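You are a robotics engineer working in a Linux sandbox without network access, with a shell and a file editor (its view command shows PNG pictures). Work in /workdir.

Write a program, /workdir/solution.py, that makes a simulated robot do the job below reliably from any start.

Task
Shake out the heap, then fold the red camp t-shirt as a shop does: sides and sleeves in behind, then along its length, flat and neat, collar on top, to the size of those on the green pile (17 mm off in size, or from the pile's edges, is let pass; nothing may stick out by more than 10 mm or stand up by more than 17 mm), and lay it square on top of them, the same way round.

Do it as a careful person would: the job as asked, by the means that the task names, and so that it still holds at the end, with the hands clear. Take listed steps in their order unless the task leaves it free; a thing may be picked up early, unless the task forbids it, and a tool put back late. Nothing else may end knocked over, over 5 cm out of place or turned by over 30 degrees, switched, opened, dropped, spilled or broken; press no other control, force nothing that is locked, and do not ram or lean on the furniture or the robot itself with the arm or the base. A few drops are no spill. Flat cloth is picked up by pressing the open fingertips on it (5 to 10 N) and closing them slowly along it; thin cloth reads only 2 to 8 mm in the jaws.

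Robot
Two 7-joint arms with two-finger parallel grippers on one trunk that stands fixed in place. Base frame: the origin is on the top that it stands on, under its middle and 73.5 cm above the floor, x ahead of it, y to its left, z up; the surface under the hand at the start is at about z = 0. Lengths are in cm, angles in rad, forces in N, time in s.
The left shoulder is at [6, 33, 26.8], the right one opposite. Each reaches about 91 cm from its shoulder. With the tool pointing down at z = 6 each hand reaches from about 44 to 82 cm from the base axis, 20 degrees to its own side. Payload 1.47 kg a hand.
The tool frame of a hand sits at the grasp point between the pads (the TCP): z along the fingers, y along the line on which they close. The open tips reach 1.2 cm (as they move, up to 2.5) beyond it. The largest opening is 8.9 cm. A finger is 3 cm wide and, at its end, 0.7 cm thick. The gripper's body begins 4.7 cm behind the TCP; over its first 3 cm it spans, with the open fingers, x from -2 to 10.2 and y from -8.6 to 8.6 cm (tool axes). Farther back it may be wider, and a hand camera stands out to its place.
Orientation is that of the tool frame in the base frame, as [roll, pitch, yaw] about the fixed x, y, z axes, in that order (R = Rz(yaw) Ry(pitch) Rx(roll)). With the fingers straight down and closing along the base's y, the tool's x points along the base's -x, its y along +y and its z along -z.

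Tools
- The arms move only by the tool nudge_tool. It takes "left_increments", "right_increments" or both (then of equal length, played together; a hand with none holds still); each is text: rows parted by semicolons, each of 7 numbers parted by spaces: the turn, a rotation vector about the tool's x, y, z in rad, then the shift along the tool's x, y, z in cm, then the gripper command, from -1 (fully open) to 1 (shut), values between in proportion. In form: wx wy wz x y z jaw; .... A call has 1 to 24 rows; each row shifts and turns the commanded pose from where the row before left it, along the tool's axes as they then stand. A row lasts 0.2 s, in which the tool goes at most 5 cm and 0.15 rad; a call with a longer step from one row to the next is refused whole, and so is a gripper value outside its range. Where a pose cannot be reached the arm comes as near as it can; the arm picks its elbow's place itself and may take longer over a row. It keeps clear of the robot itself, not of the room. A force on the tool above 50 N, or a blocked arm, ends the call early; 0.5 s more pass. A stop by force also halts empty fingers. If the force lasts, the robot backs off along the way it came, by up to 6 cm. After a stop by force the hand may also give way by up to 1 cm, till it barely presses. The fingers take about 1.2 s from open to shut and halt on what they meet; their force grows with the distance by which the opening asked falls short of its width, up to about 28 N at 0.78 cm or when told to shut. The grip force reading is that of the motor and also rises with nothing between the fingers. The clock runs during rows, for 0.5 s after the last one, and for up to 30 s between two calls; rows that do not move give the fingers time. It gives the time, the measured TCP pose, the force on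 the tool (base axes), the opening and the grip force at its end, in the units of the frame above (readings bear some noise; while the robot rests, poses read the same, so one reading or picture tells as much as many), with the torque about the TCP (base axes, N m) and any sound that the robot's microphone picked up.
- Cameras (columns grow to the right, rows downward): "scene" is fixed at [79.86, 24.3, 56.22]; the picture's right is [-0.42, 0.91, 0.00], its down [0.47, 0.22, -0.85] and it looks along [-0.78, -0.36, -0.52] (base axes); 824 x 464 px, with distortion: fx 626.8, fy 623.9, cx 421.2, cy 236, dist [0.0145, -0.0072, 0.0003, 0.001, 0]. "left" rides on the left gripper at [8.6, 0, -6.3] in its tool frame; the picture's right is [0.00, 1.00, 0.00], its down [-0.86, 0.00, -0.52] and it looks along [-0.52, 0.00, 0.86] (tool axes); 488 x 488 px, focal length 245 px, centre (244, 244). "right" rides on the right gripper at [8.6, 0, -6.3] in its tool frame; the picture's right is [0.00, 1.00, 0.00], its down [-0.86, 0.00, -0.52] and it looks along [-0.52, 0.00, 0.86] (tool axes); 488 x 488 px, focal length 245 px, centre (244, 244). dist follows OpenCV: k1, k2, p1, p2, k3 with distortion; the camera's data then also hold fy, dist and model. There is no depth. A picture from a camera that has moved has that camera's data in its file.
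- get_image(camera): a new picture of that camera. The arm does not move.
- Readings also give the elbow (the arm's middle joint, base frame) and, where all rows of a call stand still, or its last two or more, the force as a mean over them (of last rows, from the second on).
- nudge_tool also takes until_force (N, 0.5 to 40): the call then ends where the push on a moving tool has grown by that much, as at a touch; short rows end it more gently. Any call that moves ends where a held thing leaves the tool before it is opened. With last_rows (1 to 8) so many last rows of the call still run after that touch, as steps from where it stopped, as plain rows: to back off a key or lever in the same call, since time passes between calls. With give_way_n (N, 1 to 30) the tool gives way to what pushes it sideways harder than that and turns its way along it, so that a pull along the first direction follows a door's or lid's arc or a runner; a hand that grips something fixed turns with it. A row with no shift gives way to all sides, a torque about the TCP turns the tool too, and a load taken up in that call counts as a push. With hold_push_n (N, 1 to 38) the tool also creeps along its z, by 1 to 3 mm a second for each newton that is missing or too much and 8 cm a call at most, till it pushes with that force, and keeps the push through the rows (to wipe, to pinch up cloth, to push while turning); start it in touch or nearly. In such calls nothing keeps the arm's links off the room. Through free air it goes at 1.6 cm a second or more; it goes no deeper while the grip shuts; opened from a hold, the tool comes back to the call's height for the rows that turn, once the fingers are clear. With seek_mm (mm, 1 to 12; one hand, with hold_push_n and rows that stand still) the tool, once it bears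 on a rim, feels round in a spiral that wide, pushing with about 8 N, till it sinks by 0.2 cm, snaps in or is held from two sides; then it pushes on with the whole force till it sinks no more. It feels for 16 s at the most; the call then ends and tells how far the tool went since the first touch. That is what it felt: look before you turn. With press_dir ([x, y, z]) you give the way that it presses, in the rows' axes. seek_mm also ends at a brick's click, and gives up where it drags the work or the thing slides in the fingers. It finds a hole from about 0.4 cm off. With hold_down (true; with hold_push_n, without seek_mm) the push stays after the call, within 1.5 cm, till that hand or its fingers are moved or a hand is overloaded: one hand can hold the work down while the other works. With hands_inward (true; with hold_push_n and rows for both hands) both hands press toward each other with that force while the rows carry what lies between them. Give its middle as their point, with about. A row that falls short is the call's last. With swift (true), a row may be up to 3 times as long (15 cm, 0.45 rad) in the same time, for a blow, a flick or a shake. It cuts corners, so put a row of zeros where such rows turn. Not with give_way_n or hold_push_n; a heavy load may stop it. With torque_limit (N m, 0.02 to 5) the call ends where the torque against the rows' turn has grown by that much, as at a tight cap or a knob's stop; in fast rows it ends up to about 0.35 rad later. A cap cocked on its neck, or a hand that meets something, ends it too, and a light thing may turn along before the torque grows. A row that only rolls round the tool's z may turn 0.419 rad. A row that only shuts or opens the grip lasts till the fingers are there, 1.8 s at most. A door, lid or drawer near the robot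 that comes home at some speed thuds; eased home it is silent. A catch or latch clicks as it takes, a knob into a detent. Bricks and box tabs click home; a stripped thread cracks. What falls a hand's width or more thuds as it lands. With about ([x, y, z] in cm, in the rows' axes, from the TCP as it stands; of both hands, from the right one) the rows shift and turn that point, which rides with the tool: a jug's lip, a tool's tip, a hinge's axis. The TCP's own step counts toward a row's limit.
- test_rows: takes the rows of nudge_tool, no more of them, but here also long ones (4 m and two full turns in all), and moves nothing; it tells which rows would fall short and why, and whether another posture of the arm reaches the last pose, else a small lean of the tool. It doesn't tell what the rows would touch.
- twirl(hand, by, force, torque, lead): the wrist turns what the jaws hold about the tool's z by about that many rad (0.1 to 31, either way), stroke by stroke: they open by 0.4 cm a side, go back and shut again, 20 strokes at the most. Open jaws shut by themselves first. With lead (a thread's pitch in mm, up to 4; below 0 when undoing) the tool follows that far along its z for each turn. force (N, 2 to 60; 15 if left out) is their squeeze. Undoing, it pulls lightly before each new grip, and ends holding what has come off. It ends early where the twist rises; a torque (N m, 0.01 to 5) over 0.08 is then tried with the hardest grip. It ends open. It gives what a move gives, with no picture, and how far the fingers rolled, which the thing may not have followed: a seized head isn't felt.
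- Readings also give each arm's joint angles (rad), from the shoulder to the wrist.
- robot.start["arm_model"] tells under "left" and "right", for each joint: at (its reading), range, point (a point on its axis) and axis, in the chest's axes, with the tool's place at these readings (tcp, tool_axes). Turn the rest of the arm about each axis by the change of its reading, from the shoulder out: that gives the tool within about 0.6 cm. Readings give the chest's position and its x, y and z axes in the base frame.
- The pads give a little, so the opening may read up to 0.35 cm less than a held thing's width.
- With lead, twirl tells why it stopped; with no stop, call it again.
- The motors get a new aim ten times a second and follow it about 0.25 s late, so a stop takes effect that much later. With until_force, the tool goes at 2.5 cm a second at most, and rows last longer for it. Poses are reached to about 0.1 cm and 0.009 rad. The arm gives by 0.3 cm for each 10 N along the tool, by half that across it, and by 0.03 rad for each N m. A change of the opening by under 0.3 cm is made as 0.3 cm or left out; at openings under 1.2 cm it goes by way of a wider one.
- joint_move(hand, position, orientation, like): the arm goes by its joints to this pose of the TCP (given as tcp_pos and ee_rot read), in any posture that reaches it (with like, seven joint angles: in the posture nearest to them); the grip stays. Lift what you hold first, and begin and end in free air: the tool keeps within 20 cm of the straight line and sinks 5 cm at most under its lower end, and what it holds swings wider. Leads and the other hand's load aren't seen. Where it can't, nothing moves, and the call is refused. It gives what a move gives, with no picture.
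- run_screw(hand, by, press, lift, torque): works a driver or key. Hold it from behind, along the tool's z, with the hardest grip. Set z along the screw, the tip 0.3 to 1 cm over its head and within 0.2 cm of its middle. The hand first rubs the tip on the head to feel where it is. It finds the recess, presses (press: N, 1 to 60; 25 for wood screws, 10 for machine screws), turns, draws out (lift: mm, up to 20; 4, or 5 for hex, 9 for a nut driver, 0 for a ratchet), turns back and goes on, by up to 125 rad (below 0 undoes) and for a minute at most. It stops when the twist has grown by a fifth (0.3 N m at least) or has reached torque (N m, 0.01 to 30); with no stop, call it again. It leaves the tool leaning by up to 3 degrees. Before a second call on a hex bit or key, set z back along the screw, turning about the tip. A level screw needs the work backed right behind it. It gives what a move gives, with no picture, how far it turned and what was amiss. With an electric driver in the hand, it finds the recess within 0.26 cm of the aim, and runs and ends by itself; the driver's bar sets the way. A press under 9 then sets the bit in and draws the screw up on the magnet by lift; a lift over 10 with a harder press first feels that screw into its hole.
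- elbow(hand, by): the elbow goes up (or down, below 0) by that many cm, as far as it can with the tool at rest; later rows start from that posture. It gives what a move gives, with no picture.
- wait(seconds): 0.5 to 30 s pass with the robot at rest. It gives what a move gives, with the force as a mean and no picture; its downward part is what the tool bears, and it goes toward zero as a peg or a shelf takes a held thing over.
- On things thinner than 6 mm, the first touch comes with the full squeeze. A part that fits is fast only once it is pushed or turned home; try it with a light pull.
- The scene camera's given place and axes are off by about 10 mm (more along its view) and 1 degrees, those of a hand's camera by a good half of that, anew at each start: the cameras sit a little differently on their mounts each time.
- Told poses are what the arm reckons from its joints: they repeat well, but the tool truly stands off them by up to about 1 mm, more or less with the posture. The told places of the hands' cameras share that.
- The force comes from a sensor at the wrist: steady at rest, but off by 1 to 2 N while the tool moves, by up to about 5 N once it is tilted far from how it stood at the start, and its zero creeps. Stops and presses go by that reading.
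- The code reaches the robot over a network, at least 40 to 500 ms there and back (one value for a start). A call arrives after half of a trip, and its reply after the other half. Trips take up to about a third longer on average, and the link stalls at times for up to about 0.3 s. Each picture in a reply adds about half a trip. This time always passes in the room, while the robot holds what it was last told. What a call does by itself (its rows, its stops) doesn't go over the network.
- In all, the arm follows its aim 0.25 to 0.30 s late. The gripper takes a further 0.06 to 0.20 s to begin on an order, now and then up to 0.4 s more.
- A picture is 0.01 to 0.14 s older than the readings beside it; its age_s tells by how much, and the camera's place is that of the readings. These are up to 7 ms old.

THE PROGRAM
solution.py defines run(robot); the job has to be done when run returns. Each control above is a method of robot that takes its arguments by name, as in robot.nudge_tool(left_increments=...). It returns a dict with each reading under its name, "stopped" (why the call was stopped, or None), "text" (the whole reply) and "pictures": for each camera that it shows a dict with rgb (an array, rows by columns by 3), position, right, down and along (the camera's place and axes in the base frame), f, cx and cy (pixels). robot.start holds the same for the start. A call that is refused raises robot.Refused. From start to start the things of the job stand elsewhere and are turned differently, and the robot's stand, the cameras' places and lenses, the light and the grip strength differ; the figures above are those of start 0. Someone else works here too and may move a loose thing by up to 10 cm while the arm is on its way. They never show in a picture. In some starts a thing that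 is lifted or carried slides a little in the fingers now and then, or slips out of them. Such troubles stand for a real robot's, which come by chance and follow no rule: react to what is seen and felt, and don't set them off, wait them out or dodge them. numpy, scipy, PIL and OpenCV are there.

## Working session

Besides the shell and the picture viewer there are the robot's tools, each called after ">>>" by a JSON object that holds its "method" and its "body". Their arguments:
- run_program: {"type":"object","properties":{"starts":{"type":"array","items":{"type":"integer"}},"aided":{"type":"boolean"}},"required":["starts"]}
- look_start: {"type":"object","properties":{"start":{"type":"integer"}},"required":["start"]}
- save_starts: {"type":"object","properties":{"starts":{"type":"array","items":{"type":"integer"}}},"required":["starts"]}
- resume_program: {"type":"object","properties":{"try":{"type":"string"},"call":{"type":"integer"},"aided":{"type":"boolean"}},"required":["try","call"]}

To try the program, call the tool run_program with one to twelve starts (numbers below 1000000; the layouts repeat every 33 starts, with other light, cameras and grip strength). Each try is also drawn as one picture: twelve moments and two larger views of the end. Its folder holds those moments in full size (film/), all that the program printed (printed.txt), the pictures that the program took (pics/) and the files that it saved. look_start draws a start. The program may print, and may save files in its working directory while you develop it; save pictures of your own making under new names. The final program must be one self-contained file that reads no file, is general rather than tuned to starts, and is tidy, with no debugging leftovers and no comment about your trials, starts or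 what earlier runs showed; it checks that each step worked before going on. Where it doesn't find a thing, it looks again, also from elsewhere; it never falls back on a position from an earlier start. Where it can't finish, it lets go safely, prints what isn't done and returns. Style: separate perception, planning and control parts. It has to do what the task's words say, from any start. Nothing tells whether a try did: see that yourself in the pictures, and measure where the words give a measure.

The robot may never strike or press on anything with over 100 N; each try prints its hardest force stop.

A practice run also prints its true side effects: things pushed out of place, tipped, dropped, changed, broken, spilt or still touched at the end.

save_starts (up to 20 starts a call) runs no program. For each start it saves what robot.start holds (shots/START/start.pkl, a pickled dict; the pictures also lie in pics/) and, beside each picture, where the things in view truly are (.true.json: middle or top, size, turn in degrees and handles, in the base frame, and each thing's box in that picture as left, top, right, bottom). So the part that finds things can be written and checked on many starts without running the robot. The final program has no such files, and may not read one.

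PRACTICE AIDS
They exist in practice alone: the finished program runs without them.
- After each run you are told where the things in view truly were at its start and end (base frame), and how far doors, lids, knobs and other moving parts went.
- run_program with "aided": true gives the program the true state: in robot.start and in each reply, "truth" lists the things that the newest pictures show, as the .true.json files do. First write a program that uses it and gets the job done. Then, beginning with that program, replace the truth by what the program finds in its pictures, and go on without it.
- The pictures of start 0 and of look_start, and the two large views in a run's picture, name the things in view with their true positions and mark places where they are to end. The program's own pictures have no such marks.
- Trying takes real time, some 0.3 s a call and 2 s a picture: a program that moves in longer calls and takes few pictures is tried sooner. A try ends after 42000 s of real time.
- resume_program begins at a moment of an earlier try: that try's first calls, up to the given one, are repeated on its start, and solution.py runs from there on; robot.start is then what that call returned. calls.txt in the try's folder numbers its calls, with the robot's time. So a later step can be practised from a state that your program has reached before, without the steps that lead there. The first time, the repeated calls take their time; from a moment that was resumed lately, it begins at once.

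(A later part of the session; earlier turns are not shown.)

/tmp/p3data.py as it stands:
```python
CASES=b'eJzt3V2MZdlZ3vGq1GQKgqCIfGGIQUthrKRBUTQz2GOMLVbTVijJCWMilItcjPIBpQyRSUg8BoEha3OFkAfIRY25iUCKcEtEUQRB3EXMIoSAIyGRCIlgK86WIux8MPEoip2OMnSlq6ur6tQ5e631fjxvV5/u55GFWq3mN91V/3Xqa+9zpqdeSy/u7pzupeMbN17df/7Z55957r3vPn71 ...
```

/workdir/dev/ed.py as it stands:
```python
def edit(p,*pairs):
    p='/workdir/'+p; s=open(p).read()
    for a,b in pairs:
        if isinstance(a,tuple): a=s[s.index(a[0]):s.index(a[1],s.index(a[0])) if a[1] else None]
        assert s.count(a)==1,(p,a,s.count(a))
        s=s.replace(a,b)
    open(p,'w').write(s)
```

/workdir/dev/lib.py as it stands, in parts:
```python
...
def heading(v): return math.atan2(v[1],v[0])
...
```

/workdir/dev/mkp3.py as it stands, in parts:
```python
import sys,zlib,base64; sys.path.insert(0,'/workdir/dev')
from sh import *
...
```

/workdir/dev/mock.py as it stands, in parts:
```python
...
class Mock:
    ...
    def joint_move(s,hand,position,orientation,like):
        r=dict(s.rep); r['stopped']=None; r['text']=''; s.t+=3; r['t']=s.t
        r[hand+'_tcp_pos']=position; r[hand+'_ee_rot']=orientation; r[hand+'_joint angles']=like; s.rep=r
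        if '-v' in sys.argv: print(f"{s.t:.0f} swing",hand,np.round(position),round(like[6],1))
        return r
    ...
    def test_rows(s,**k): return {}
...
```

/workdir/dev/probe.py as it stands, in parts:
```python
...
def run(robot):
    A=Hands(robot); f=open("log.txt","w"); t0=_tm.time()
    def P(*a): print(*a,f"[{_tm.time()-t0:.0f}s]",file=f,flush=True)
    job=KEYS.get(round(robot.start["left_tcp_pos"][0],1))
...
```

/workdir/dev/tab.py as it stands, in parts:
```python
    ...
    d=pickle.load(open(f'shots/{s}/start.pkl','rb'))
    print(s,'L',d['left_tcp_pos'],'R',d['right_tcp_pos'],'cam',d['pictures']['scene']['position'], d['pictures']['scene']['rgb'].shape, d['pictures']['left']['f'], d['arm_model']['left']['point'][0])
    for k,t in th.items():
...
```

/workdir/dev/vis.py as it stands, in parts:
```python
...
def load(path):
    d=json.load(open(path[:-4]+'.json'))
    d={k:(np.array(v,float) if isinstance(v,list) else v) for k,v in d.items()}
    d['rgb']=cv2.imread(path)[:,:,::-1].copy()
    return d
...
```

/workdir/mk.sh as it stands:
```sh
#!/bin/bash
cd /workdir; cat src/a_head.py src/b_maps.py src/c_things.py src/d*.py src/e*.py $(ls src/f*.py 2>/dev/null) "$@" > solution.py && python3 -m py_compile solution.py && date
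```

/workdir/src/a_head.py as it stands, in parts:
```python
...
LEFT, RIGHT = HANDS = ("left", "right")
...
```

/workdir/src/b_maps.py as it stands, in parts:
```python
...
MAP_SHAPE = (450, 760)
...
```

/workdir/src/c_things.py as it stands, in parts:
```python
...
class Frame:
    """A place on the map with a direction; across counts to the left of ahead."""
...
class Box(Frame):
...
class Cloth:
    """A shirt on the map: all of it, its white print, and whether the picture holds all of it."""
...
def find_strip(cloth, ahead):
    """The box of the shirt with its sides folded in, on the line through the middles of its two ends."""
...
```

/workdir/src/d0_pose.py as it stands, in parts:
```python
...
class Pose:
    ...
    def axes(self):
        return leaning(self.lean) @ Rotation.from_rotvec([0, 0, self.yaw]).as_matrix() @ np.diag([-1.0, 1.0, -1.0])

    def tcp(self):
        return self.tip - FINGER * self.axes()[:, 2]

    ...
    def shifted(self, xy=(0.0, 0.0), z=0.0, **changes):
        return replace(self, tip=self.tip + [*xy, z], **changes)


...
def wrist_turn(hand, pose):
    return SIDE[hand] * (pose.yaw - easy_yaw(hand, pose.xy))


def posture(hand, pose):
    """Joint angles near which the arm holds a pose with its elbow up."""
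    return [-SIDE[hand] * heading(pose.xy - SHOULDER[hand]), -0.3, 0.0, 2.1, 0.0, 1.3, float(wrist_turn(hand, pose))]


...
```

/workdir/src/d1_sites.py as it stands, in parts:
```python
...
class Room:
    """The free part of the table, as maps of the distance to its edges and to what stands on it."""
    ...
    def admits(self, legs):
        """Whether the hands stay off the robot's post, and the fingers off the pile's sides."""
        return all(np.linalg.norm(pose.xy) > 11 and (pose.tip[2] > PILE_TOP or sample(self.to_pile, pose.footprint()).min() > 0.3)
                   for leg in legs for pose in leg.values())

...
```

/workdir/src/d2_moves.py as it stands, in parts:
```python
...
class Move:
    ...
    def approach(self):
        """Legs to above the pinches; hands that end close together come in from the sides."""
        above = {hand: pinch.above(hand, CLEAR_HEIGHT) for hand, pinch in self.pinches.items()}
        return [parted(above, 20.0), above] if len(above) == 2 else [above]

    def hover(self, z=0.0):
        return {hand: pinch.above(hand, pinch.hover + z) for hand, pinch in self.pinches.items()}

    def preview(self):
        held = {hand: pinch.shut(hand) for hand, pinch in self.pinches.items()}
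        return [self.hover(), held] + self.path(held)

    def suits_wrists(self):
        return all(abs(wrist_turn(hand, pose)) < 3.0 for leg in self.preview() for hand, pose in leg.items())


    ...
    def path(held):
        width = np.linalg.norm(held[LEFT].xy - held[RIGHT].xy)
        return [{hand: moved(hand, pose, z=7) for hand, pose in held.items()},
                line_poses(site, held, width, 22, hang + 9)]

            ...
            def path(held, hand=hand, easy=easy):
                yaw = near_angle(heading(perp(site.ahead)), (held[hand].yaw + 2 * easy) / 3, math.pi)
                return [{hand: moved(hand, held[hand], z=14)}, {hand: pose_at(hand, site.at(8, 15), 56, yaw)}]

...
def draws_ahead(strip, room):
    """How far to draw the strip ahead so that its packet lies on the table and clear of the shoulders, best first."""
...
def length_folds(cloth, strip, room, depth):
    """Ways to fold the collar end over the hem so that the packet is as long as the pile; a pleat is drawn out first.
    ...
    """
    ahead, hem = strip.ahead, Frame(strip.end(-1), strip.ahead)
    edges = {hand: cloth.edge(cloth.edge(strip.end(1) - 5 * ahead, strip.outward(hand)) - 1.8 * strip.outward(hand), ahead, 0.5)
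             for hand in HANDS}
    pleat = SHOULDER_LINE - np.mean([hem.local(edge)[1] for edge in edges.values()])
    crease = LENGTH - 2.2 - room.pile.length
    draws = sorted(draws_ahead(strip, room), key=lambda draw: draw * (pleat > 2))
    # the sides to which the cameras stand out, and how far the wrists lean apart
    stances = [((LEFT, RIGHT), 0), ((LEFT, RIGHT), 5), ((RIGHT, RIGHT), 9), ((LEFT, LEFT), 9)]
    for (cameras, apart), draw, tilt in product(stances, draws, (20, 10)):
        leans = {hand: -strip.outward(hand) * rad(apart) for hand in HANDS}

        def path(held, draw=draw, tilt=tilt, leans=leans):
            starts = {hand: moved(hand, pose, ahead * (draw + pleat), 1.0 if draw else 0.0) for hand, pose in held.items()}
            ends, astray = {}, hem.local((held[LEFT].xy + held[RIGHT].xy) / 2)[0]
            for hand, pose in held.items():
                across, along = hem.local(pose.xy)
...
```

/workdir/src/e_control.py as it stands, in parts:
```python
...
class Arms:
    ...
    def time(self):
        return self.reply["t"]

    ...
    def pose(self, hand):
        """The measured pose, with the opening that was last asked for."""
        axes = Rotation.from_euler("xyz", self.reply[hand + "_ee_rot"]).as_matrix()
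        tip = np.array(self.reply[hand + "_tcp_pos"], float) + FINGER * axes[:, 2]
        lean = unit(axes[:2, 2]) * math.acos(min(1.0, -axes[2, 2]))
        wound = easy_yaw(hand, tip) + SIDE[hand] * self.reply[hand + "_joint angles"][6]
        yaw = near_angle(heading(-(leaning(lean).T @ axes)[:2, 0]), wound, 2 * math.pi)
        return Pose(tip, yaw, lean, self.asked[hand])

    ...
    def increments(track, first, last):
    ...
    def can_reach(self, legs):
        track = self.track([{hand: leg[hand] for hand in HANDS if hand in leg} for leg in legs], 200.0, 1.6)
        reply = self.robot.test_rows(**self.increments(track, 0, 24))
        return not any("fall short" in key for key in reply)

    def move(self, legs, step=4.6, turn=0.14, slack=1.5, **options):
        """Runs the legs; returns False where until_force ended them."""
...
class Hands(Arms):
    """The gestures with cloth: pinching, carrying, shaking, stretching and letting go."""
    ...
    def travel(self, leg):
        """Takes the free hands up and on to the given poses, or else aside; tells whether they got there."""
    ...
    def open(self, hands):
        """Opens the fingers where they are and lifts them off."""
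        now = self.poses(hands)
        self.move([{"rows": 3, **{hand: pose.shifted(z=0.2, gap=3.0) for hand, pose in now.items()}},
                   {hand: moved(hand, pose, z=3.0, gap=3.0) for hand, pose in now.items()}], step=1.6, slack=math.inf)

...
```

```bash
cd /workdir; cat src/a_head.py src/d0_pose.py src/d1_sites.py; cat runs/049_start1/log.txt; cat dev/probe4.py; cat runs/048_start1/log.txt
```

```text
"""Shake out the red t-shirt, fold it as a shop does and lay it on the green pile.

Lengths are in cm and angles in rad, in the robot's base frame. The file has four parts:
perception (pictures to maps and poses), planning (where to grip and which way to go),
control (hand motions) and the job, which ties them together and checks every step.
"""
import math
from contextlib import suppress
from dataclasses import dataclass, replace
from itertools import product
from typing import Callable

import cv2
import numpy as np
from scipy import ndimage
from scipy.optimize import least_squares
from scipy.spatial.transform import Rotation

LEFT, RIGHT = HANDS = ("left", "right")
SIDE = {LEFT: 1, RIGHT: -1}
SHOULDER = {LEFT: np.array([6.0, 33.0]), RIGHT: np.array([6.0, -33.0])}
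rad = math.radians


class Setback(Exception):
    """A step did not go as planned."""


class Lost(Exception):
    """Something that the job needs cannot be found."""


class Miss(Setback):
    """The fingers shut on nothing."""


class OutOfReach(Setback):
    """The arms find no way for a move."""


def unit(v):
    return np.asarray(v, float) / (np.linalg.norm(v) + 1e-9)


def perp(v):
    return np.array([-v[1], v[0]])


def heading(v):
    return math.atan2(v[1], v[0])


def direction(angle):
    return np.array([math.cos(angle), math.sin(angle)])


def near_angle(angle, reference, period):
    return angle + period * round((reference - angle) / period)


def dense(polygon, step=1.0):
    """Evenly spaced points round a polygon."""
    ends = zip(polygon, np.roll(polygon, -1, axis=0))
    return np.vstack([np.linspace(a, b, math.ceil(np.linalg.norm(b - a) / step), endpoint=False) for a, b in ends])


def mirrored(half):
    """The closed, symmetric polygon of which one half is given."""
    half = np.array(half, float)
    return np.vstack([half, half[::-1] * [-1, 1]])


def other(hand):
    return LEFT if hand == RIGHT else RIGHT


# ---------------------------------------------------------------- planning: hand poses

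FINGER = 2.5  # the nearly shut fingertips reach this far beyond the TCP
CLEAR_HEIGHT = 16.0  # free hands travel at least this high
WRIST_REACH = 62.5
NO_LEAN = np.zeros(2)


def leaning(lean):
    return Rotation.from_rotvec([lean[1], -lean[0], 0]).as_matrix()


@dataclass
class Pose:
    """A hand's fingertips, its turn about the vertical, the way its fingers lean, and its opening.

    The camera stands out opposite to the yaw's direction, and the fingers close across it.
    """
    tip: np.ndarray
    yaw: float
    lean: np.ndarray
    gap: float

    @property
    def xy(self):
        return self.tip[:2]

    def axes(self):
        return leaning(self.lean) @ Rotation.from_rotvec([0, 0, self.yaw]).as_matrix() @ np.diag([-1.0, 1.0, -1.0])

    def tcp(self):
        return self.tip - FINGER * self.axes()[:, 2]

    def blend(self, to, share):
        return Pose(*(a + (b - a) * share for a, b in zip(vars(self).values(), vars(to).values())))

    def rows_to(self, to, step, turn):
        swing = abs(to.yaw - self.yaw) + np.linalg.norm(to.lean - self.lean)
        way = np.linalg.norm(to.tip - self.tip) + FINGER * np.linalg.norm(to.lean - self.lean)
        return math.ceil(max(way / step, swing / turn) - 1e-6)

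    def footprint(self):
        return Box(self.xy, direction(self.yaw), self.gap + 1.4, 3.0).corners()

    def shifted(self, xy=(0.0, 0.0), z=0.0, **changes):
        return replace(self, tip=self.tip + [*xy, z], **changes)


def easy_yaw(hand, xy):
    """The yaw in the middle of the wrist's range; the camera then faces away from the shoulder."""
    return heading(np.asarray(xy[:2]) - SHOULDER[hand]) + SIDE[hand] * math.pi


def wrist_turn(hand, pose):
    return SIDE[hand] * (pose.yaw - easy_yaw(hand, pose.xy))


def posture(hand, pose):
    """Joint angles near which the arm holds a pose with its elbow up."""
    return [-SIDE[hand] * heading(pose.xy - SHOULDER[hand]), -0.3, 0.0, 2.1, 0.0, 1.3, float(wrist_turn(hand, pose))]


def camera_yaw(hand, xy, camera):
    """The yaw with which the camera stands out the given way."""
    return near_angle(heading(-camera), easy_yaw(hand, xy), 2 * math.pi)


def wrist_place(hand, tip, lean):
    """Where the wrist stands, seen from the shoulder."""
    away, tilt = np.asarray(tip[:2]) - SHOULDER[hand], np.linalg.norm(lean)
    bend = lean @ unit(away)
    xy = away - unit(lean) * 27.2 * math.sin(tilt) - unit(away) * 7.6 * math.cos(bend)
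    return np.array([*xy, tip[2] + 27.2 * math.cos(tilt) - 7.6 * math.sin(bend) - 26.8])


def reach_lean(hand, tip, wanted):
    """The lean nearest to the wanted one that keeps the wrist within the arm's reach."""
    away = np.asarray(tip[:2]) - SHOULDER[hand]
    out = unit(away)
    for extra in sorted(range(-70, 76), key=abs):
        lean = wanted + out * rad(extra)
        wrist, nearest = wrist_place(hand, tip, lean), 12.5 + 4.0 * np.clip(lean @ out / rad(8), 0, 1)
        if wrist[:2] @ out > 6.0 and nearest < np.linalg.norm(wrist) < WRIST_REACH:
            return lean
    return out * rad(60 if np.linalg.norm(away) > 40 else -30)


def pose_at(hand, xy, z, yaw, gap=0.0, lean=NO_LEAN):
    tip = np.array([xy[0], xy[1], z], float)
    return Pose(tip, yaw, reach_lean(hand, tip, lean), gap)


def moved(hand, pose, xy=(0.0, 0.0), z=0.0, gap=None):
    """A shifted pose that stays within reach."""
    return pose_at(hand, pose.xy + xy, pose.tip[2] + z, pose.yaw, pose.gap if gap is None else gap, pose.lean)


def view_pose(hand, xy, height, yaw):
    """The pose in which a hand's camera looks down past its fingers, as nearly over a place as the arm allows."""
    away = np.asarray(xy) - SHOULDER[hand]
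    pose = Pose(np.zeros(3), yaw, -direction(yaw) * rad(13.5), 4.0)
    for radius in np.arange(max(np.linalg.norm(away), 22.0), 21.0, -1.0):
        pose.tip = [*(SHOULDER[hand] + unit(away) * radius), height] - pose.axes() @ [8.6, 0.0, -6.3 - FINGER]
        if np.linalg.norm(wrist_place(hand, pose.tip, pose.lean)) < WRIST_REACH - 2.5:
            break
    return pose


def parked(hand):
    xy = np.array([27.0, SIDE[hand] * 47.0])
    return pose_at(hand, xy, 28, easy_yaw(hand, xy), 4.0)


LOOKOUTS = [(36, -28), (36, 28), (56, 0), (24, 0), (36, -52), (36, 52)]
SURVEY = [{hand: view_pose(hand, (x, SIDE[hand] * y), z, SIDE[hand] * rad(yaw)) for hand in HANDS}
          for x, y, z, yaw in [(30, 30, 56, 100), (42, 20, 58, 180), (35, 38, 60, 180), (41, 22, 46, 260)]]


# ---------------------------------------------------------------- planning: where to work


class Room:
    """The free part of the table, as maps of the distance to its edges and to what stands on it."""

    def __init__(self, table, pile):
        self.table, self.pile = table, pile
        self.to_edge = clearance(table)
        self.to_pile = -clearance(replace(pile, width=21.0, length=26.0).mask())
        self.to_shoulder = {hand: distance_map(SHOULDER[hand]) for hand in HANDS}
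        self.to_robot = np.minimum(np.minimum(*self.to_shoulder.values()) - 6.0, distance_map([0, 0]) - 4.5)

    def admits(self, legs):
        """Whether the hands stay off the robot's post, and the fingers off the pile's sides."""
        return all(np.linalg.norm(pose.xy) > 11 and (pose.tip[2] > PILE_TOP or sample(self.to_pile, pose.footprint()).min() > 0.3)
                   for leg in legs for pose in leg.values())

    def can_pinch(self, points, hand, margin):
        return ((sample(self.to_edge, points) > 0) & (sample(self.to_pile, points) > 1.5 + margin)
                & (sample(self.to_robot, points) > 7 + margin) & (sample(self.to_shoulder[hand], points) < 80 - margin))

    def first_grips(self, cloth, way, hand):
        """The farthest tips in a way that a hand can pinch, then the cloth's middle; each with the height under it."""
        for margin in (0.0, 3.0, 7.0):
            corner = cloth.corner(lambda points: 0.5 * points @ way - 100 * ~self.can_pinch(points, hand, margin))
            if self.can_pinch(corner[0][None], hand, margin)[0]:
                yield corner, 0.0
        middle = GRID.reshape(-1, 2)[np.argmax(np.minimum(clearance(cloth.mask), self.to_edge))]
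        yield (middle, np.zeros(2)), PILE_TOP * float(sample(self.to_pile, middle[None])[0] < 3)

    def reach_needs(self, hand, points, weight=1.0, gap=8.5):
        radius = self.to_shoulder[hand]
        return [(self.to_robot, gap, 2 * weight, points), (radius, 20.0, 0.1 * weight, points),
                (-radius, -80.0, weight, points), (-radius, -71.0, 0.1 * weight, points)]

    def airing_site(self, failed):
        """Where the shirt is trailed and draped while it is opened out; its centre lies between the hands."""
        drape = np.vstack([dense(mirrored([[26, -1], [18, 31]]), 4.0), [[0, 15]]])
        needs = [(self.to_edge, 2.0, 0.5, [[25, 0], [-25, 0], [17, 33], [-17, 33]]), (self.to_edge, 2.0, 0.2, [[24, 15], [-26, 15]]),
                 (self.to_edge, 7.0, 0.02, drape), (self.to_pile, 1.0, 0.5, drape), (self.to_pile, 6.0, 0.02, drape),
                 (self.to_pile, 3.0, 0.3, [[24, 15], [17, 32]]), (self.to_robot, 2.0, 1.0, drape)]
        for hand in HANDS:
            needs += self.reach_needs(hand, [[SIDE[hand] * 23, -1], [SIDE[hand] * 14, 32]])
        return best_site(needs + self.reach_needs(RIGHT, [[24, 0], [24, 15]], 0.5), failed)

    def folding_site(self, failed):
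        """Where the shirt is laid flat and folded; its centre is where the hands hold the hem."""
        shirt = OUTLINE[::3] - [0, 2]
        body, top = np.vstack([shirt[shirt[:, 1] < 31], [[0, 14], [0, 26]]]), shirt[shirt[:, 1] >= 31]
        tips, shoulders, corners = mirrored([[26, 29]]), mirrored([[9, 39.5]]), mirrored([[HALF_WIDTH, 1], [HALF_WIDTH, 5]])
        needs = [(self.to_edge, 1.0, 3.0, tips), (self.to_edge, 4.0, 0.1, tips),
                 (self.to_edge, 2.0, 0.04, top), (self.to_edge, -2.0, 2.5, shoulders - [0, 1.8]),
                 (self.to_pile, 1.5, 2.0, np.vstack([body, tips])), (self.to_pile, 5.0, 0.1, np.vstack([body, tips])),
                 (self.to_pile, 4.5, 3.0, corners), (self.to_pile, 2.0, 1.5, shoulders), (self.to_pile, 1.0, 1.0, top),
                 (self.to_robot, 3.0, 2.0, body), (self.to_robot, 14.0, 0.02, body), (self.to_robot, 15.0, 0.2, [[0, 3]])]
        for hand in HANDS:
            grips = np.array([[14, -1], [0, 5], [-15, 3], [23, 29], [-6, 29], [7, 38]]) * [SIDE[hand], 1]
            cramped = np.array([[15, 3], [23, 28]]) * [SIDE[hand], 1]
            needs += self.reach_needs(hand, grips, gap=6.5) + [(self.to_shoulder[hand], 21.0, 0.3, cramped)]
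        return best_site(needs, failed)


def best_site(needs, failed):
    """The frame that best meets the needs: (map, least value, weight, points in the frame).

    Frames like those at which the work has failed count as a little worse.
    """
    centres = np.stack(np.meshgrid(np.arange(8.0, 36), np.arange(-40.0, 25), indexing="ij"), -1).reshape(-1, 2)
    best = (math.inf, None)
    for turn in rad(4) * np.arange(-12, 13):
        axes = np.array([perp(direction(turn)), direction(turn)])
        cost = 10 * turn ** 2 + 0.003 * np.abs(centres - [21, -4]).sum(1)
        for field, least, weight, points in needs:
            cell = to_cell(centres[:, None] + np.asarray(points) @ axes).round().astype(int)
            value = field[cell[..., 1].clip(0, MAP_SHAPE[0] - 1), cell[..., 0].clip(0, MAP_SHAPE[1] - 1)]
            cost += weight * np.maximum(least - value, 0).max(1) ** 2
        for site in failed:
            unlike = ((centres - site.centre) ** 2).sum(1) / 8 + ((turn - heading(site.ahead)) / 0.1) ** 2
            cost += (0.15 * cost + 0.01) * np.exp(-unlike)
        if cost.min() < best[0]:
            best = (cost.min(), Frame(centres[np.argmin(cost)], axes[1]))
    return best[1]


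202#195 length [2s]
   length option 36 {'left': (array([48. , -8.9]), array([-7., -6.])), 'right': (array([ 38.2, -17.3]), array([7., 6.]))} | 33:wrist 34:wrist 35:wrist [11s]
   packet [28.  3.] edge 13.4 [11s]
   scoop option 0 {'left': (array([31.8, 11.3]), array([-16., -15.])), 'right': (array([19.2, -0.3]), array([16., 15.]))} | [17s]
   stack [True, True, True, True, True, True, True, True, True, True, True, True] [21s]
202#346 length [21s]
   length option None {'left': (array([47.8, -8.7]), array([-7., -6.])), 'right': (array([ 38.4, -17.5]), array([7., 6.]))} | 45:travel 46:travel 47:travel [51s]
   packet [33. -4.] edge 5.0 [51s]
   scoop option 0 {'left': (array([37.3,  4.7]), array([-16., -15.])), 'right': (array([24.8, -7. ]), array([16., 15.]))} | [56s]
   stack [True, True, True, True, True, True, True, True, True, True, True, True] [59s]
177#144 side [59s]
   ('sleeve', 'hem') option None None | [60s]
   ('hem',) option 0 {'right': (array([ 19.6, -43.2]), array([-0., -0.]))} | [64s]
   ('sleeve',) option 0 {'right': (array([ 48.3, -44.8]), array([0., 0.]))} | [66s]
177#374 side [66s]
   ('sleeve', 'hem') option None None | [66s]
   ('hem',) option 0 {'right': (array([ 20.3, -41.1]), array([-0., -0.]))} | [68s]
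   ('sleeve',) option 0 {'right': (array([ 49.6, -46.5]), array([0., 0.]))} | [71s]
210#202 side [71s]
   ('sleeve', 'hem') option None None | [71s]
   ('hem',) option 0 {'right': (array([ 17.9, -42.7]), array([-0., -0.]))} | [74s]
   ('sleeve',) option 0 {'right': (array([ 46.3, -45.4]), array([0., 0.]))} | [77s]
169#49 air [77s]
   trail True -2.1 [ 21.1 -32.1] [5.1] [] [] [] [80s]
   trail True 1.0 [ 21.1 -32.1] [5.1] ["r(row 2: the arm would meet the robot's body; short by 3.6 cm and 0.035"] ["r(row 2: the arm would meet the robot's body; short by 3.6 cm and 0.035"] ["r(row 2: the arm would meet the robot's body; short by 3.6 cm and 0.035"] [86s]
202#22 air [86s]
   trail True -2.1 [ 21.9 -30.5] [5.7] [] [] [] [91s]
   trail True -2.1 [ 21.9 -30.5] [5.7] [] [] [] [92s]
196#22 air [92s]
   trail True -1.2 [ 40.  -26.1] [5.6] [] [] [] [93s]
   trail True -1.2 [ 40.  -26.1] [5.6] [] [] [] [94s]
def run(robot):
    A=Hands(robot); f=open("log.txt","w")
    def P(*a): print(*a,file=f,flush=True)
    A.move([{h:A.pose(h).shifted(gap=2) for h in HANDS},{"rows":4}],slack=99); A.asked={h:2 for h in HANDS}
    for c,turn in (((43,-13),-48),((46,-12),-30),((50,-5),0),((52,-22),10)):
        F=Frame(np.array(c,float),direction(rad(turn)))
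        for apart in (0,5,9):
            pose=lambda w,z:{h:pose_at(h,F.at(SIDE[h]*w/2,0),z,camera_yaw(h,F.at(SIDE[h]*7,0),F.outward(h)),2.0,-F.outward(h)*rad(apart)) for h in HANDS}
            res=[]
            for w in (16,13,11):
                A.travel(pose(22,16)); 
                for h,p in pose(w,16).items(): A.swing(h,p)
                res.append((w,round(A.width(),1)))
            A.travel(pose(22,16)); rows=[]
            for w in (15,13,12,11):
                try: A.move([pose(w,16)],step=0.7,slack=99,until_force=5)
                except Setback as s: rows.append(str(s))
                rows.append((w,round(A.width(),1),round(np.linalg.norm(A.force(LEFT)),1)))
            P(c,turn,apart,"joint",res,"rows",rows)
(43, -13) -48 0 joint [(16, 16.0), (13, 13.0), (11, 16.5)] rows [(15, 14.8, np.float64(0.4)), (13, 13.1, np.float64(0.2)), (12, 11.9, np.float64(0.4)), (11, 11.1, np.float64(0.1))]
(43, -13) -48 5 joint [(16, 15.9), (13, 13.0), (11, 11.0)] rows [(15, 14.9, np.float64(0.4)), (13, 13.1, np.float64(0.1)), (12, 12.0, np.float64(0.4)), (11, 11.0, np.float64(0.3))]
(43, -13) -48 9 joint [(16, 16.0), (13, 13.1), (11, 11.0)] rows [(15, 14.9, np.float64(0.3)), (13, 13.1, np.float64(0.3)), (12, 12.0, np.float64(0.4)), (11, 11.0, np.float64(0.1))]
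(46, -12) -30 0 joint [(16, 16.0), (13, 12.9), (11, 16.5)] rows [(15, 14.9, np.float64(0.4)), (13, 13.0, np.float64(0.5)), (12, 12.0, np.float64(0.4)), (11, 10.9, np.float64(0.9))]
(46, -12) -30 5 joint [(16, 16.0), (13, 13.0), (11, 11.0)] rows [(15, 14.9, np.float64(0.2)), (13, 13.0, np.float64(0.2)), (12, 12.1, np.float64(0.4)), (11, 11.0, np.float64(0.5))]
(46, -12) -30 9 joint [(16, 15.9), (13, 13.0), (11, 11.0)] rows [(15, 15.0, np.float64(0.2)), (13, 13.1, np.float64(0.1)), (12, 12.1, np.float64(0.2)), (11, 10.9, np.float64(0.2))]
(50, -5) 0 0 joint [(16, 16.0), (13, 12.9), (11, 16.5)] rows [(15, 15.2, np.float64(0.3)), (13, 13.0, np.float64(0.4)), (12, 12.0, np.float64(0.4)), (11, 11.0, np.float64(0.6))]
(50, -5) 0 5 joint [(16, 16.0), (13, 13.1), (11, 11.1)] rows [(15, 15.1, np.float64(0.0)), (13, 13.0, np.float64(0.2)), (12, 12.1, np.float64(0.1)), (11, 10.9, np.float64(0.9))]
(50, -5) 0 9 joint [(16, 16.0), (13, 13.0), (11, 11.0)] rows [(15, 15.0, np.float64(0.1)), (13, 13.0, np.float64(0.5)), (12, 12.1, np.float64(0.2)), (11, 11.0, np.float64(0.4))]
(52, -22) 10 0 joint [(16, 15.9), (13, 13.0), (11, 16.6)] rows [(15, 15.1, np.float64(0.2)), (13, 13.0, np.float64(0.1)), (12, 12.0, np.float64(0.2)), (11, 11.0, np.float64(0.6))]
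(52, -22) 10 5 joint [(16, 16.1), (13, 13.1), (11, 11.1)] rows [(15, 15.0, np.float64(0.6)), (13, 13.1, np.float64(0.4)), (12, 11.9, np.float64(0.4)), (11, 11.1, np.float64(0.3))]
(52, -22) 10 9 joint [(16, 16.0), (13, 13.0), (11, 10.9)] rows [(15, 15.1, np.float64(0.3)), (13, 13.1, np.float64(0.3)), (12, 12.0, np.float64(0.3)), (11, 10.9, np.float64(0.6))]
```

```bash
cd /workdir; cat > dev/probe5.py <<'EOF'
import time as _tm, zlib, base64, pickle as _pk
def run(robot):
    A=Hands(robot); f=open("log.txt","w"); t0=_tm.time()
    def P(*a): print(*a,f"[{_tm.time()-t0:.0f}s]",file=f,flush=True)
    A.move([{h:A.pose(h).shifted(gap=2) for h in HANDS},{"rows":4}],slack=99); A.asked={h:2 for h in HANDS}
    def why(legs):
        track=A.track([{h:l[h] for h in HANDS if h in l} for l in legs],200.,1.6); r=robot.test_rows(**A.increments(track,0,24))
        return [k[0]+v[v.find("("):][:110] for k,v in r.items() if "fall short" in k]
    def swing(hand,pose):
        try:
            A.reply = robot.joint_move(hand=hand, position=pose.tcp().tolist(), like=posture(hand, pose), orientation=Rotation.from_matrix(pose.axes()).as_euler("xyz").tolist())
            P("      ok",hand,pose.tip.round(1),round(pose.yaw,2),"->",A.pose(hand).tip.round(1),round(A.pose(hand).yaw,2),np.round(A.reply[hand+"_joint angles"],2))
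        except robot.Refused as e: P("      refused",hand,pose.tip.round(1),round(pose.yaw,2),round(wrist_turn(hand,pose),2),str(e)[:200])
    A.swing=swing
    un=lambda b:np.unpackbits(np.frombuffer(b,np.uint8)).reshape(MAP_SHAPE)>0
    for name,kind,T,m,pile,F in _pk.loads(zlib.decompress(base64.b64decode(CASES))):
        T=un(T); c=Cloth(un(m),None,True); room=Room(T,Box(*np.array(pile),18.6,22.6)); F=Frame(*np.array(F))
        if kind!="length": continue
        P(name,kind); A.travel({})
        st=find_strip(c,F.ahead); P("strip",st.centre,np.degrees(heading(st.ahead)),st.width,st.length,draws_ahead(st,room))
        for i,m in enumerate(length_folds(c,st,room,0.0)):
            if i>=24: break
            if not room.admits(m.preview()): P("  ",i,"admit"); continue
            if not m.suits_wrists(): P("  ",i,"wrist",[round(wrist_turn(h,p),2) for h,p in m.hover().items()]); continue
            if not all(map(A.travel,m.approach())): P("  ",i,"travel"); continue
            r=why(m.preview()); P("  ",i,r)
EOF
./mk.sh /tmp/p3data.py dev/probe5.py
```

```text
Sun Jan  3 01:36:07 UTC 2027
```

>>> {"method": "run_program", "body": {"starts": [1], "aided": true}}

```text
start 1: the program ran to its end; ended at 10 s after 3 calls; force stops 0; side effects: none; picture: runs/050_start1/film.png
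truly, at the start (base frame, cm): red camp t-shirt middle [49.4, -4.7, 2.9], its own corners (two of the hem, then the upper outer ends) [[43.9, -2.6, 0.1], [50.2, -2.2, 0.1], [57.0, -0.2, 0.2], [43.0, -8.7, 0.1]], the middle of its top edge [55.3, -4.4, 1.7], 20% lying open; folded green t-shirt middle [51.8, 41.4, 4.0], turned 102.0 degrees; folded green t-shirt middle [51.9, 40.5, 1.9], turned 99.0 degrees; shirt board middle [52.2, 41.2, 0.5], turned 100.0 degrees
truly, at the end (base frame, cm): red camp t-shirt middle [49.4, -4.7, 2.9], its own corners (two of the hem, then the upper outer ends) [[43.9, -2.6, 0.1], [50.2, -2.2, 0.1], [57.0, -0.2, 0.2], [43.0, -8.7, 0.1]], the middle of its top edge [55.3, -4.4, 1.7], 20% lying open; folded green t-shirt middle [51.8, 41.4, 4.0], turned 102.0 degrees; folded green t-shirt middle [51.9, 40.5, 1.9], turned 99.0 degrees; shirt board middle [52.2, 41.2, 0.5], turned 100.0 degrees
```

```bash
cd /workdir; cat runs/050_start1/log.txt | cut -c1-330 | head -120; cat runs/050_start1/printed.txt
```

```text
202#195 length [2s]
      ok right [ 27. -47.  28.] -3.73 -> [ 27. -47.  28.] -3.73 [-0.59 -0.8  -0.    2.47  0.    1.46 -0.01] [4s]
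      ok left [27. 47. 28.] 3.73 -> [27. 47. 28.] 3.73 [-0.59 -0.8   0.    2.47  0.    1.47 -0.  ] [7s]
strip [33.53159631 -3.16115868] -47.26459130828389 19.30928205886864 31.039124744353945 [3, 5, 7, 9, 11, 13] [7s]
   0 wrist [1.53, 2.85] [7s]
   1 wrist [1.53, 2.85] [7s]
   2 wrist [1.53, 2.85] [7s]
   3 wrist [1.53, 2.85] [7s]
   4 wrist [1.53, 2.85] [7s]
   5 wrist [1.53, 2.85] [7s]
   6 wrist [1.53, 2.85] [7s]
   7 wrist [1.53, 2.85] [7s]
   8 wrist [1.53, 2.85] [7s]
   9 wrist [1.53, 2.85] [7s]
   10 wrist [1.53, 2.85] [7s]
   11 wrist [1.53, 2.85] [7s]
   12 wrist [1.53, 2.85] [8s]
   13 wrist [1.53, 2.85] [8s]
   14 wrist [1.53, 2.85] [8s]
   15 wrist [1.53, 2.85] [8s]
   16 wrist [1.53, 2.85] [8s]
   17 wrist [1.53, 2.85] [8s]
   18 wrist [1.53, 2.85] [8s]
   19 wrist [1.53, 2.85] [8s]
   20 wrist [1.53, 2.85] [8s]
   21 wrist [1.53, 2.85] [8s]
   22 wrist [1.53, 2.85] [8s]
   23 wrist [1.53, 2.85] [8s]
202#346 length [8s]
strip [33.48350124 -3.69321945] -46.71499466083945 19.154399991078805 30.47875287061614 [3, 5, 7, 9, 11, 0] [8s]
   0 wrist [1.54, 2.83] [8s]
   1 wrist [1.54, 2.83] [8s]
   2 wrist [1.54, 2.83] [8s]
   3 wrist [1.54, 2.83] [8s]
   4 wrist [1.54, 2.83] [8s]
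   5 wrist [1.54, 2.83] [8s]
   6 wrist [1.54, 2.83] [8s]
   7 wrist [1.54, 2.83] [8s]
   8 wrist [1.54, 2.83] [8s]
   9 wrist [1.54, 2.83] [8s]
   10 wrist [1.54, 2.83] [8s]
   11 wrist [1.54, 2.83] [8s]
   12 wrist [1.54, 2.83] [8s]
   13 wrist [1.54, 2.83] [8s]
   14 wrist [1.54, 2.83] [8s]
   15 wrist [1.54, 2.83] [8s]
   16 wrist [1.54, 2.83] [8s]
   17 wrist [1.54, 2.83] [8s]
   18 wrist [1.54, 2.83] [8s]
   19 wrist [1.54, 2.83] [8s]
   20 wrist [1.54, 2.83] [8s]
   21 wrist [1.54, 2.83] [8s]
   22 wrist [1.54, 2.83] [8s]
   23 wrist [1.54, 2.83] [8s]
```

```bash
cd /workdir; python3 - <<'EOF'
import sys; sys.path.insert(0,'/workdir/dev')
from ed import edit
edit('src/d2_moves.py',("stances = [((LEFT, RIGHT), 0), ((LEFT, RIGHT), 5), ((RIGHT, RIGHT), 9), ((LEFT, LEFT), 9)]",
"stances = [(HANDS, 0), (HANDS, 5), *(((side, side), apart) for apart in (9, 12) for side in (RIGHT, LEFT))]"))
import pickle
s=pickle.load(open('shots/0/start.pkl','rb')) if __import__('os').path.exists('shots/0/start.pkl') else None
if s:
    m=s['arm_model']['right']; print(m.keys()); print([j['range'] for j in m['joints']] if 'joints' in m else m)
EOF
sed -i 's/if i>=24: break/if i<24 or i%12>2: continue/' dev/probe5.py; ./mk.sh /tmp/p3data.py dev/probe5.py
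```

```text
dict_keys(['at', 'range', 'point', 'axis', 'slides', 'tcp', 'tool_axes'])
{'at': [0.85259, -0.32952, -0.2042, 2.0005, -0.06597, 1.4659, -2.47488], 'range': [[-3.05433, 3.05433], [-2.02458, 2.05949], [-3.05433, 3.05433], [-0.05236, 3.15905], [-3.05433, 3.05433], [-1.65806, 3.10669], [-3.05433, 3.05433]], 'point': [[6.0, -33.0, 0.0], [6.0, -33.0, 0.0], [-0.24, -40.14, 27.73], [3.76, -37.18, 29.39], [31.5, -16.03, 33.44], [31.5, -16.03, 33.44], [37.47, -11.34, 23.73]], 'axis': [[0.0, 0.0, 1.0], [-0.753, 0.658, 0.0], [-0.2129, -0.2437, 0.9462], [-0.611, 0.7889, 0.0656], [0.7818, 0.6144, -0.1062], [-0.6179, 0.7863, 0.0], [-0.0012, -0.0009, -1.0]], 'slides': [False, False, False, False, False, False, False], 'tcp': [37.45, -11.36, 8.75], 'tool_axes': [[-1.0, 0.0006, 0.0012], [0.0006, 1.0, -0.0009], [-0.0012, -0.0009, -1.0]]}
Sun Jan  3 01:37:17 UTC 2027
```

>>> {"method": "run_program", "body": {"starts": [1], "aided": true}}

```text
start 1: the program ran to its end; ended at 61 s after 65 calls; force stops 0; side effects: none; picture: runs/051_start1/film.png
truly, at the start (base frame, cm): red camp t-shirt middle [49.4, -4.7, 2.9], its own corners (two of the hem, then the upper outer ends) [[43.9, -2.6, 0.1], [50.2, -2.2, 0.1], [57.0, -0.2, 0.2], [43.0, -8.7, 0.1]], the middle of its top edge [55.3, -4.4, 1.7], 20% lying open; folded green t-shirt middle [51.8, 41.4, 4.0], turned 102.0 degrees; folded green t-shirt middle [51.9, 40.5, 1.9], turned 99.0 degrees; shirt board middle [52.2, 41.2, 0.5], turned 100.0 degrees
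truly, at the end (base frame, cm): red camp t-shirt middle [49.4, -4.7, 2.9], its own corners (two of the hem, then the upper outer ends) [[43.9, -2.6, 0.1], [50.2, -2.2, 0.1], [57.0, -0.2, 0.2], [43.0, -8.7, 0.1]], the middle of its top edge [55.3, -4.4, 1.7], 20% lying open
```

```bash
cd /workdir; cat runs/051_start1/log.txt | cut -c1-330 | head -120; cat runs/051_start1/printed.txt
```

```text
202#195 length [2s]
      ok right [ 27. -47.  28.] -3.73 -> [ 26.9 -47.   27.9] -3.73 [-0.59 -0.79  0.    2.47  0.    1.47  0.  ] [4s]
      ok left [27. 47. 28.] 3.73 -> [27. 47. 28.] 3.73 [-0.59 -0.8   0.    2.48  0.    1.46  0.  ] [7s]
strip [33.53159631 -3.16115868] -47.26459130828389 19.30928205886864 31.039124744353945 [3, 5, 7, 9, 11, 13] [8s]
   24 wrist [-1.61, 2.85] [8s]
   25 wrist [-1.61, 2.85] [8s]
   26 wrist [-1.61, 2.85] [8s]
      ok left [50.7 -6.6 16. ] 3.89 -> [50.7 -6.7 15.9] 3.89 [0.65 0.49 0.01 1.5  0.16 1.18 1.35] [10s]
      ok right [ 35.5 -19.6  16. ] -2.4 -> [ 35.5 -19.6  16. ] -2.39 [-0.18 -0.69  0.56  2.72  0.52  0.94 -0.74] [11s]
      ok left [48.  -8.9 16. ] 3.89 -> [48.  -8.9 16. ] 3.89 [0.7  0.46 0.03 1.55 0.16 1.15 1.4 ] [12s]
      ok right [ 38.2 -17.3  16. ] -2.4 -> [ 38.2 -17.2  16. ] -2.4 [-0.08 -0.5   0.49  2.63  0.38  0.85 -0.61] [13s]
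   36 [] [13s]
      ok left [50.7 -6.6 16. ] 3.89 -> [50.7 -6.6 15.9] 3.89 [0.65 0.49 0.01 1.51 0.16 1.18 1.34] [14s]
      ok right [ 35.5 -19.6  16. ] -2.4 -> [ 35.5 -19.6  16. ] -2.4 [-0.18 -0.69  0.56  2.72  0.52  0.95 -0.75] [15s]
      ok right [ 38.2 -17.3  16. ] -2.4 -> [ 38.1 -17.2  16. ] -2.4 [-0.08 -0.51  0.49  2.63  0.38  0.85 -0.61] [16s]
      ok left [48.  -8.9 16. ] 3.89 -> [48.  -8.9 16. ] 3.89 [0.7  0.47 0.03 1.54 0.16 1.15 1.4 ] [17s]
   37 [] [17s]
      ok right [ 35.5 -19.6  16. ] -2.4 -> [ 35.4 -19.6  16. ] -2.4 [-0.18 -0.69  0.56  2.72  0.52  0.95 -0.74] [18s]
      ok left [50.7 -6.6 16. ] 3.89 -> [50.7 -6.6 16.1] 3.89 [0.65 0.49 0.02 1.51 0.16 1.18 1.34] [19s]
      ok left [48.  -8.9 16. ] 3.89 -> [48.1 -8.8 16.1] 3.89 [0.7  0.46 0.03 1.55 0.16 1.15 1.4 ] [20s]
      ok right [ 38.2 -17.3  16. ] -2.4 -> [ 38.2 -17.2  16. ] -2.4 [-0.08 -0.51  0.49  2.63  0.38  0.85 -0.61] [21s]
   38 [] [22s]
   48 wrist [-1.61, 2.85] [22s]
   49 wrist [-1.61, 2.85] [22s]
   50 wrist [-1.61, 2.85] [22s]
      ok right [ 35.5 -19.6  16. ] -2.4 -> [ 35.5 -19.6  16. ] -2.4 [-0.18 -0.74  0.55  2.76  0.58  0.92 -0.8 ] [23s]
      ok left [50.7 -6.6 16. ] 3.89 -> [50.7 -6.7 16. ] 3.89 [0.62 0.5  0.03 1.5  0.21 1.18 1.31] [23s]
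      ok right [ 38.2 -17.3  16. ] -2.4 -> [ 38.2 -17.3  16. ] -2.4 [-0.08 -0.55  0.49  2.68  0.46  0.82 -0.67] [24s]
      ok left [48.  -8.9 16. ] 3.89 -> [48.1 -8.8 16. ] 3.89 [0.67 0.47 0.04 1.55 0.2  1.16 1.37] [25s]
   60 [] [25s]
      ok right [ 35.5 -19.6  16. ] -2.4 -> [ 35.4 -19.5  16. ] -2.4 [-0.18 -0.74  0.55  2.76  0.58  0.92 -0.8 ] [26s]
      ok left [50.7 -6.6 16. ] 3.89 -> [50.7 -6.6 16. ] 3.89 [0.62 0.49 0.03 1.5  0.21 1.19 1.31] [27s]
      ok right [ 38.2 -17.3  16. ] -2.4 -> [ 38.2 -17.2  16. ] -2.4 [-0.08 -0.55  0.49  2.67  0.46  0.81 -0.67] [29s]
      ok left [48.  -8.9 16. ] 3.89 -> [48.  -8.9 16. ] 3.89 [ 0.71  0.47 -0.01  1.54  0.23  1.16  1.35] [30s]
   61 [] [30s]
      ok right [ 35.5 -19.6  16. ] -2.4 -> [ 35.4 -19.5  16. ] -2.4 [-0.18 -0.74  0.55  2.76  0.58  0.92 -0.8 ] [31s]
      ok left [50.7 -6.6 16. ] 3.89 -> [50.7 -6.5 15.9] 3.89 [ 0.66  0.49 -0.02  1.5   0.23  1.19  1.29] [32s]
      ok right [ 38.2 -17.3  16. ] -2.4 -> [ 38.2 -17.3  16. ] -2.4 [-0.08 -0.55  0.49  2.68  0.46  0.81 -0.67] [33s]
      ok left [48.  -8.9 16. ] 3.89 -> [48.1 -8.9 16. ] 3.89 [ 0.7   0.47 -0.    1.54  0.23  1.16  1.35] [34s]
   62 [] [34s]
202#346 length [34s]
      ok left [27. 47. 28.] 3.73 -> [27. 47. 28.] 3.73 [-0.59 -0.8   0.    2.48  0.    1.46  0.  ] [36s]
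      ok right [ 27. -47.  28.] -3.73 -> [ 27. -47.  28.] -3.73 [-0.6  -0.79  0.    2.47  0.    1.47 -0.  ] [38s]
strip [33.48350124 -3.69321945] -46.71499466083945 19.154399991078805 30.47875287061614 [3, 5, 7, 9, 11, 0] [38s]
   24 wrist [-1.6, 2.83] [38s]
   25 wrist [-1.6, 2.83] [38s]
   26 wrist [-1.6, 2.83] [38s]
      ok left [50.4 -6.3 16. ] 3.9 -> [50.4 -6.3 16. ] 3.9 [0.66 0.47 0.01 1.54 0.16 1.17 1.35] [41s]
      ok right [ 35.8 -19.9  16. ] -2.39 -> [ 35.8 -19.9  16. ] -2.39 [-0.2  -0.68  0.56  2.71  0.51  0.95 -0.76] [42s]
      ok left [47.8 -8.7 16. ] 3.9 -> [47.8 -8.7 16. ] 3.9 [0.7  0.45 0.03 1.56 0.16 1.14 1.42] [43s]
      refused right [ 38.4 -17.5  16. ] -2.39 -0.31 it found no way there; nothing moved [43s]
      refused right [ 38.4 -17.5  16. ] -2.39 -0.31 it found no way there; nothing moved [43s]
      refused right [ 38.4 -17.5  16. ] -2.39 -0.31 it found no way there; nothing moved [43s]
   36 travel [43s]
      ok left [50.4 -6.3 16. ] 3.9 -> [50.4 -6.3 16. ] 3.9 [0.65 0.47 0.01 1.54 0.16 1.17 1.35] [44s]
      ok right [ 38.4 -17.5  16. ] -2.39 -> [ 38.5 -17.5  16. ] -2.39 [-0.08 -0.49  0.48  2.62  0.38  0.85 -0.62] [45s]
      refused left [47.8 -8.7 16. ] 3.9 1.54 it found no way there; nothing moved [45s]
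      refused left [47.8 -8.7 16. ] 3.9 1.54 it found no way there; nothing moved [45s]
      refused left [47.8 -8.7 16. ] 3.9 1.54 it found no way there; nothing moved [45s]
   37 travel [45s]
      ok right [ 35.8 -19.9  16. ] -2.39 -> [ 35.8 -20.   16. ] -2.39 [-0.2  -0.68  0.55  2.71  0.51  0.95 -0.77] [46s]
      ok right [ 38.4 -17.5  16. ] -2.39 -> [ 38.4 -17.5  16. ] -2.39 [-0.08 -0.5   0.48  2.63  0.38  0.85 -0.62] [47s]
      refused left [47.8 -8.7 16. ] 3.9 1.54 it found no way there; nothing moved [47s]
      refused left [47.8 -8.7 16. ] 3.9 1.54 it found no way there; nothing moved [47s]
      refused left [47.8 -8.7 16. ] 3.9 1.54 it found no way there; nothing moved [47s]
   38 travel [47s]
   48 wrist [-1.6, 2.83] [47s]
   49 wrist [-1.6, 2.83] [47s]
   50 wrist [-1.6, 2.83] [47s]
      ok right [ 35.8 -19.9  16. ] -2.39 -> [ 35.7 -19.9  16. ] -2.39 [-0.22 -0.74  0.57  2.75  0.6   0.93 -0.84] [48s]
      ok right [ 38.4 -17.5  16. ] -2.39 -> [ 38.5 -17.5  16. ] -2.39 [-0.08 -0.54  0.48  2.67  0.44  0.81 -0.67] [49s]
      ok left [47.8 -8.7 16. ] 3.9 -> [47.8 -8.7 16. ] 3.9 [0.67 0.45 0.04 1.57 0.21 1.15 1.37] [50s]
   60 [] [51s]
      ok left [50.4 -6.3 16. ] 3.9 -> [50.4 -6.3 16. ] 3.9 [0.62 0.48 0.03 1.53 0.21 1.18 1.31] [52s]
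      ok right [ 35.8 -19.9  16. ] -2.39 -> [ 35.8 -20.   16. ] -2.39 [-0.23 -0.74  0.57  2.75  0.6   0.93 -0.84] [53s]
      ok left [47.8 -8.7 16. ] 3.9 -> [47.8 -8.7 16.1] 3.9 [0.67 0.46 0.04 1.56 0.2  1.16 1.38] [54s]
      ok right [ 38.4 -17.5  16. ] -2.39 -> [ 38.4 -17.5  16. ] -2.39 [-0.08 -0.54  0.48  2.67  0.44  0.81 -0.68] [55s]
   61 [] [55s]
      ok left [50.4 -6.3 16. ] 3.9 -> [50.4 -6.3 16. ] 3.9 [0.62 0.48 0.03 1.52 0.21 1.18 1.32] [56s]
      ok right [ 35.8 -19.9  16. ] -2.39 -> [ 35.8 -20.   15.9] -2.39 [-0.23 -0.74  0.58  2.75  0.6   0.93 -0.84] [57s]
      ok left [47.8 -8.7 16. ] 3.9 -> [47.8 -8.7 16. ] 3.9 [0.67 0.46 0.04 1.56 0.2  1.16 1.38] [58s]
      ok right [ 38.4 -17.5  16. ] -2.39 -> [ 38.4 -17.5  16.1] -2.39 [-0.08 -0.54  0.48  2.67  0.44  0.81 -0.67] [58s]
   62 [] [59s]
```

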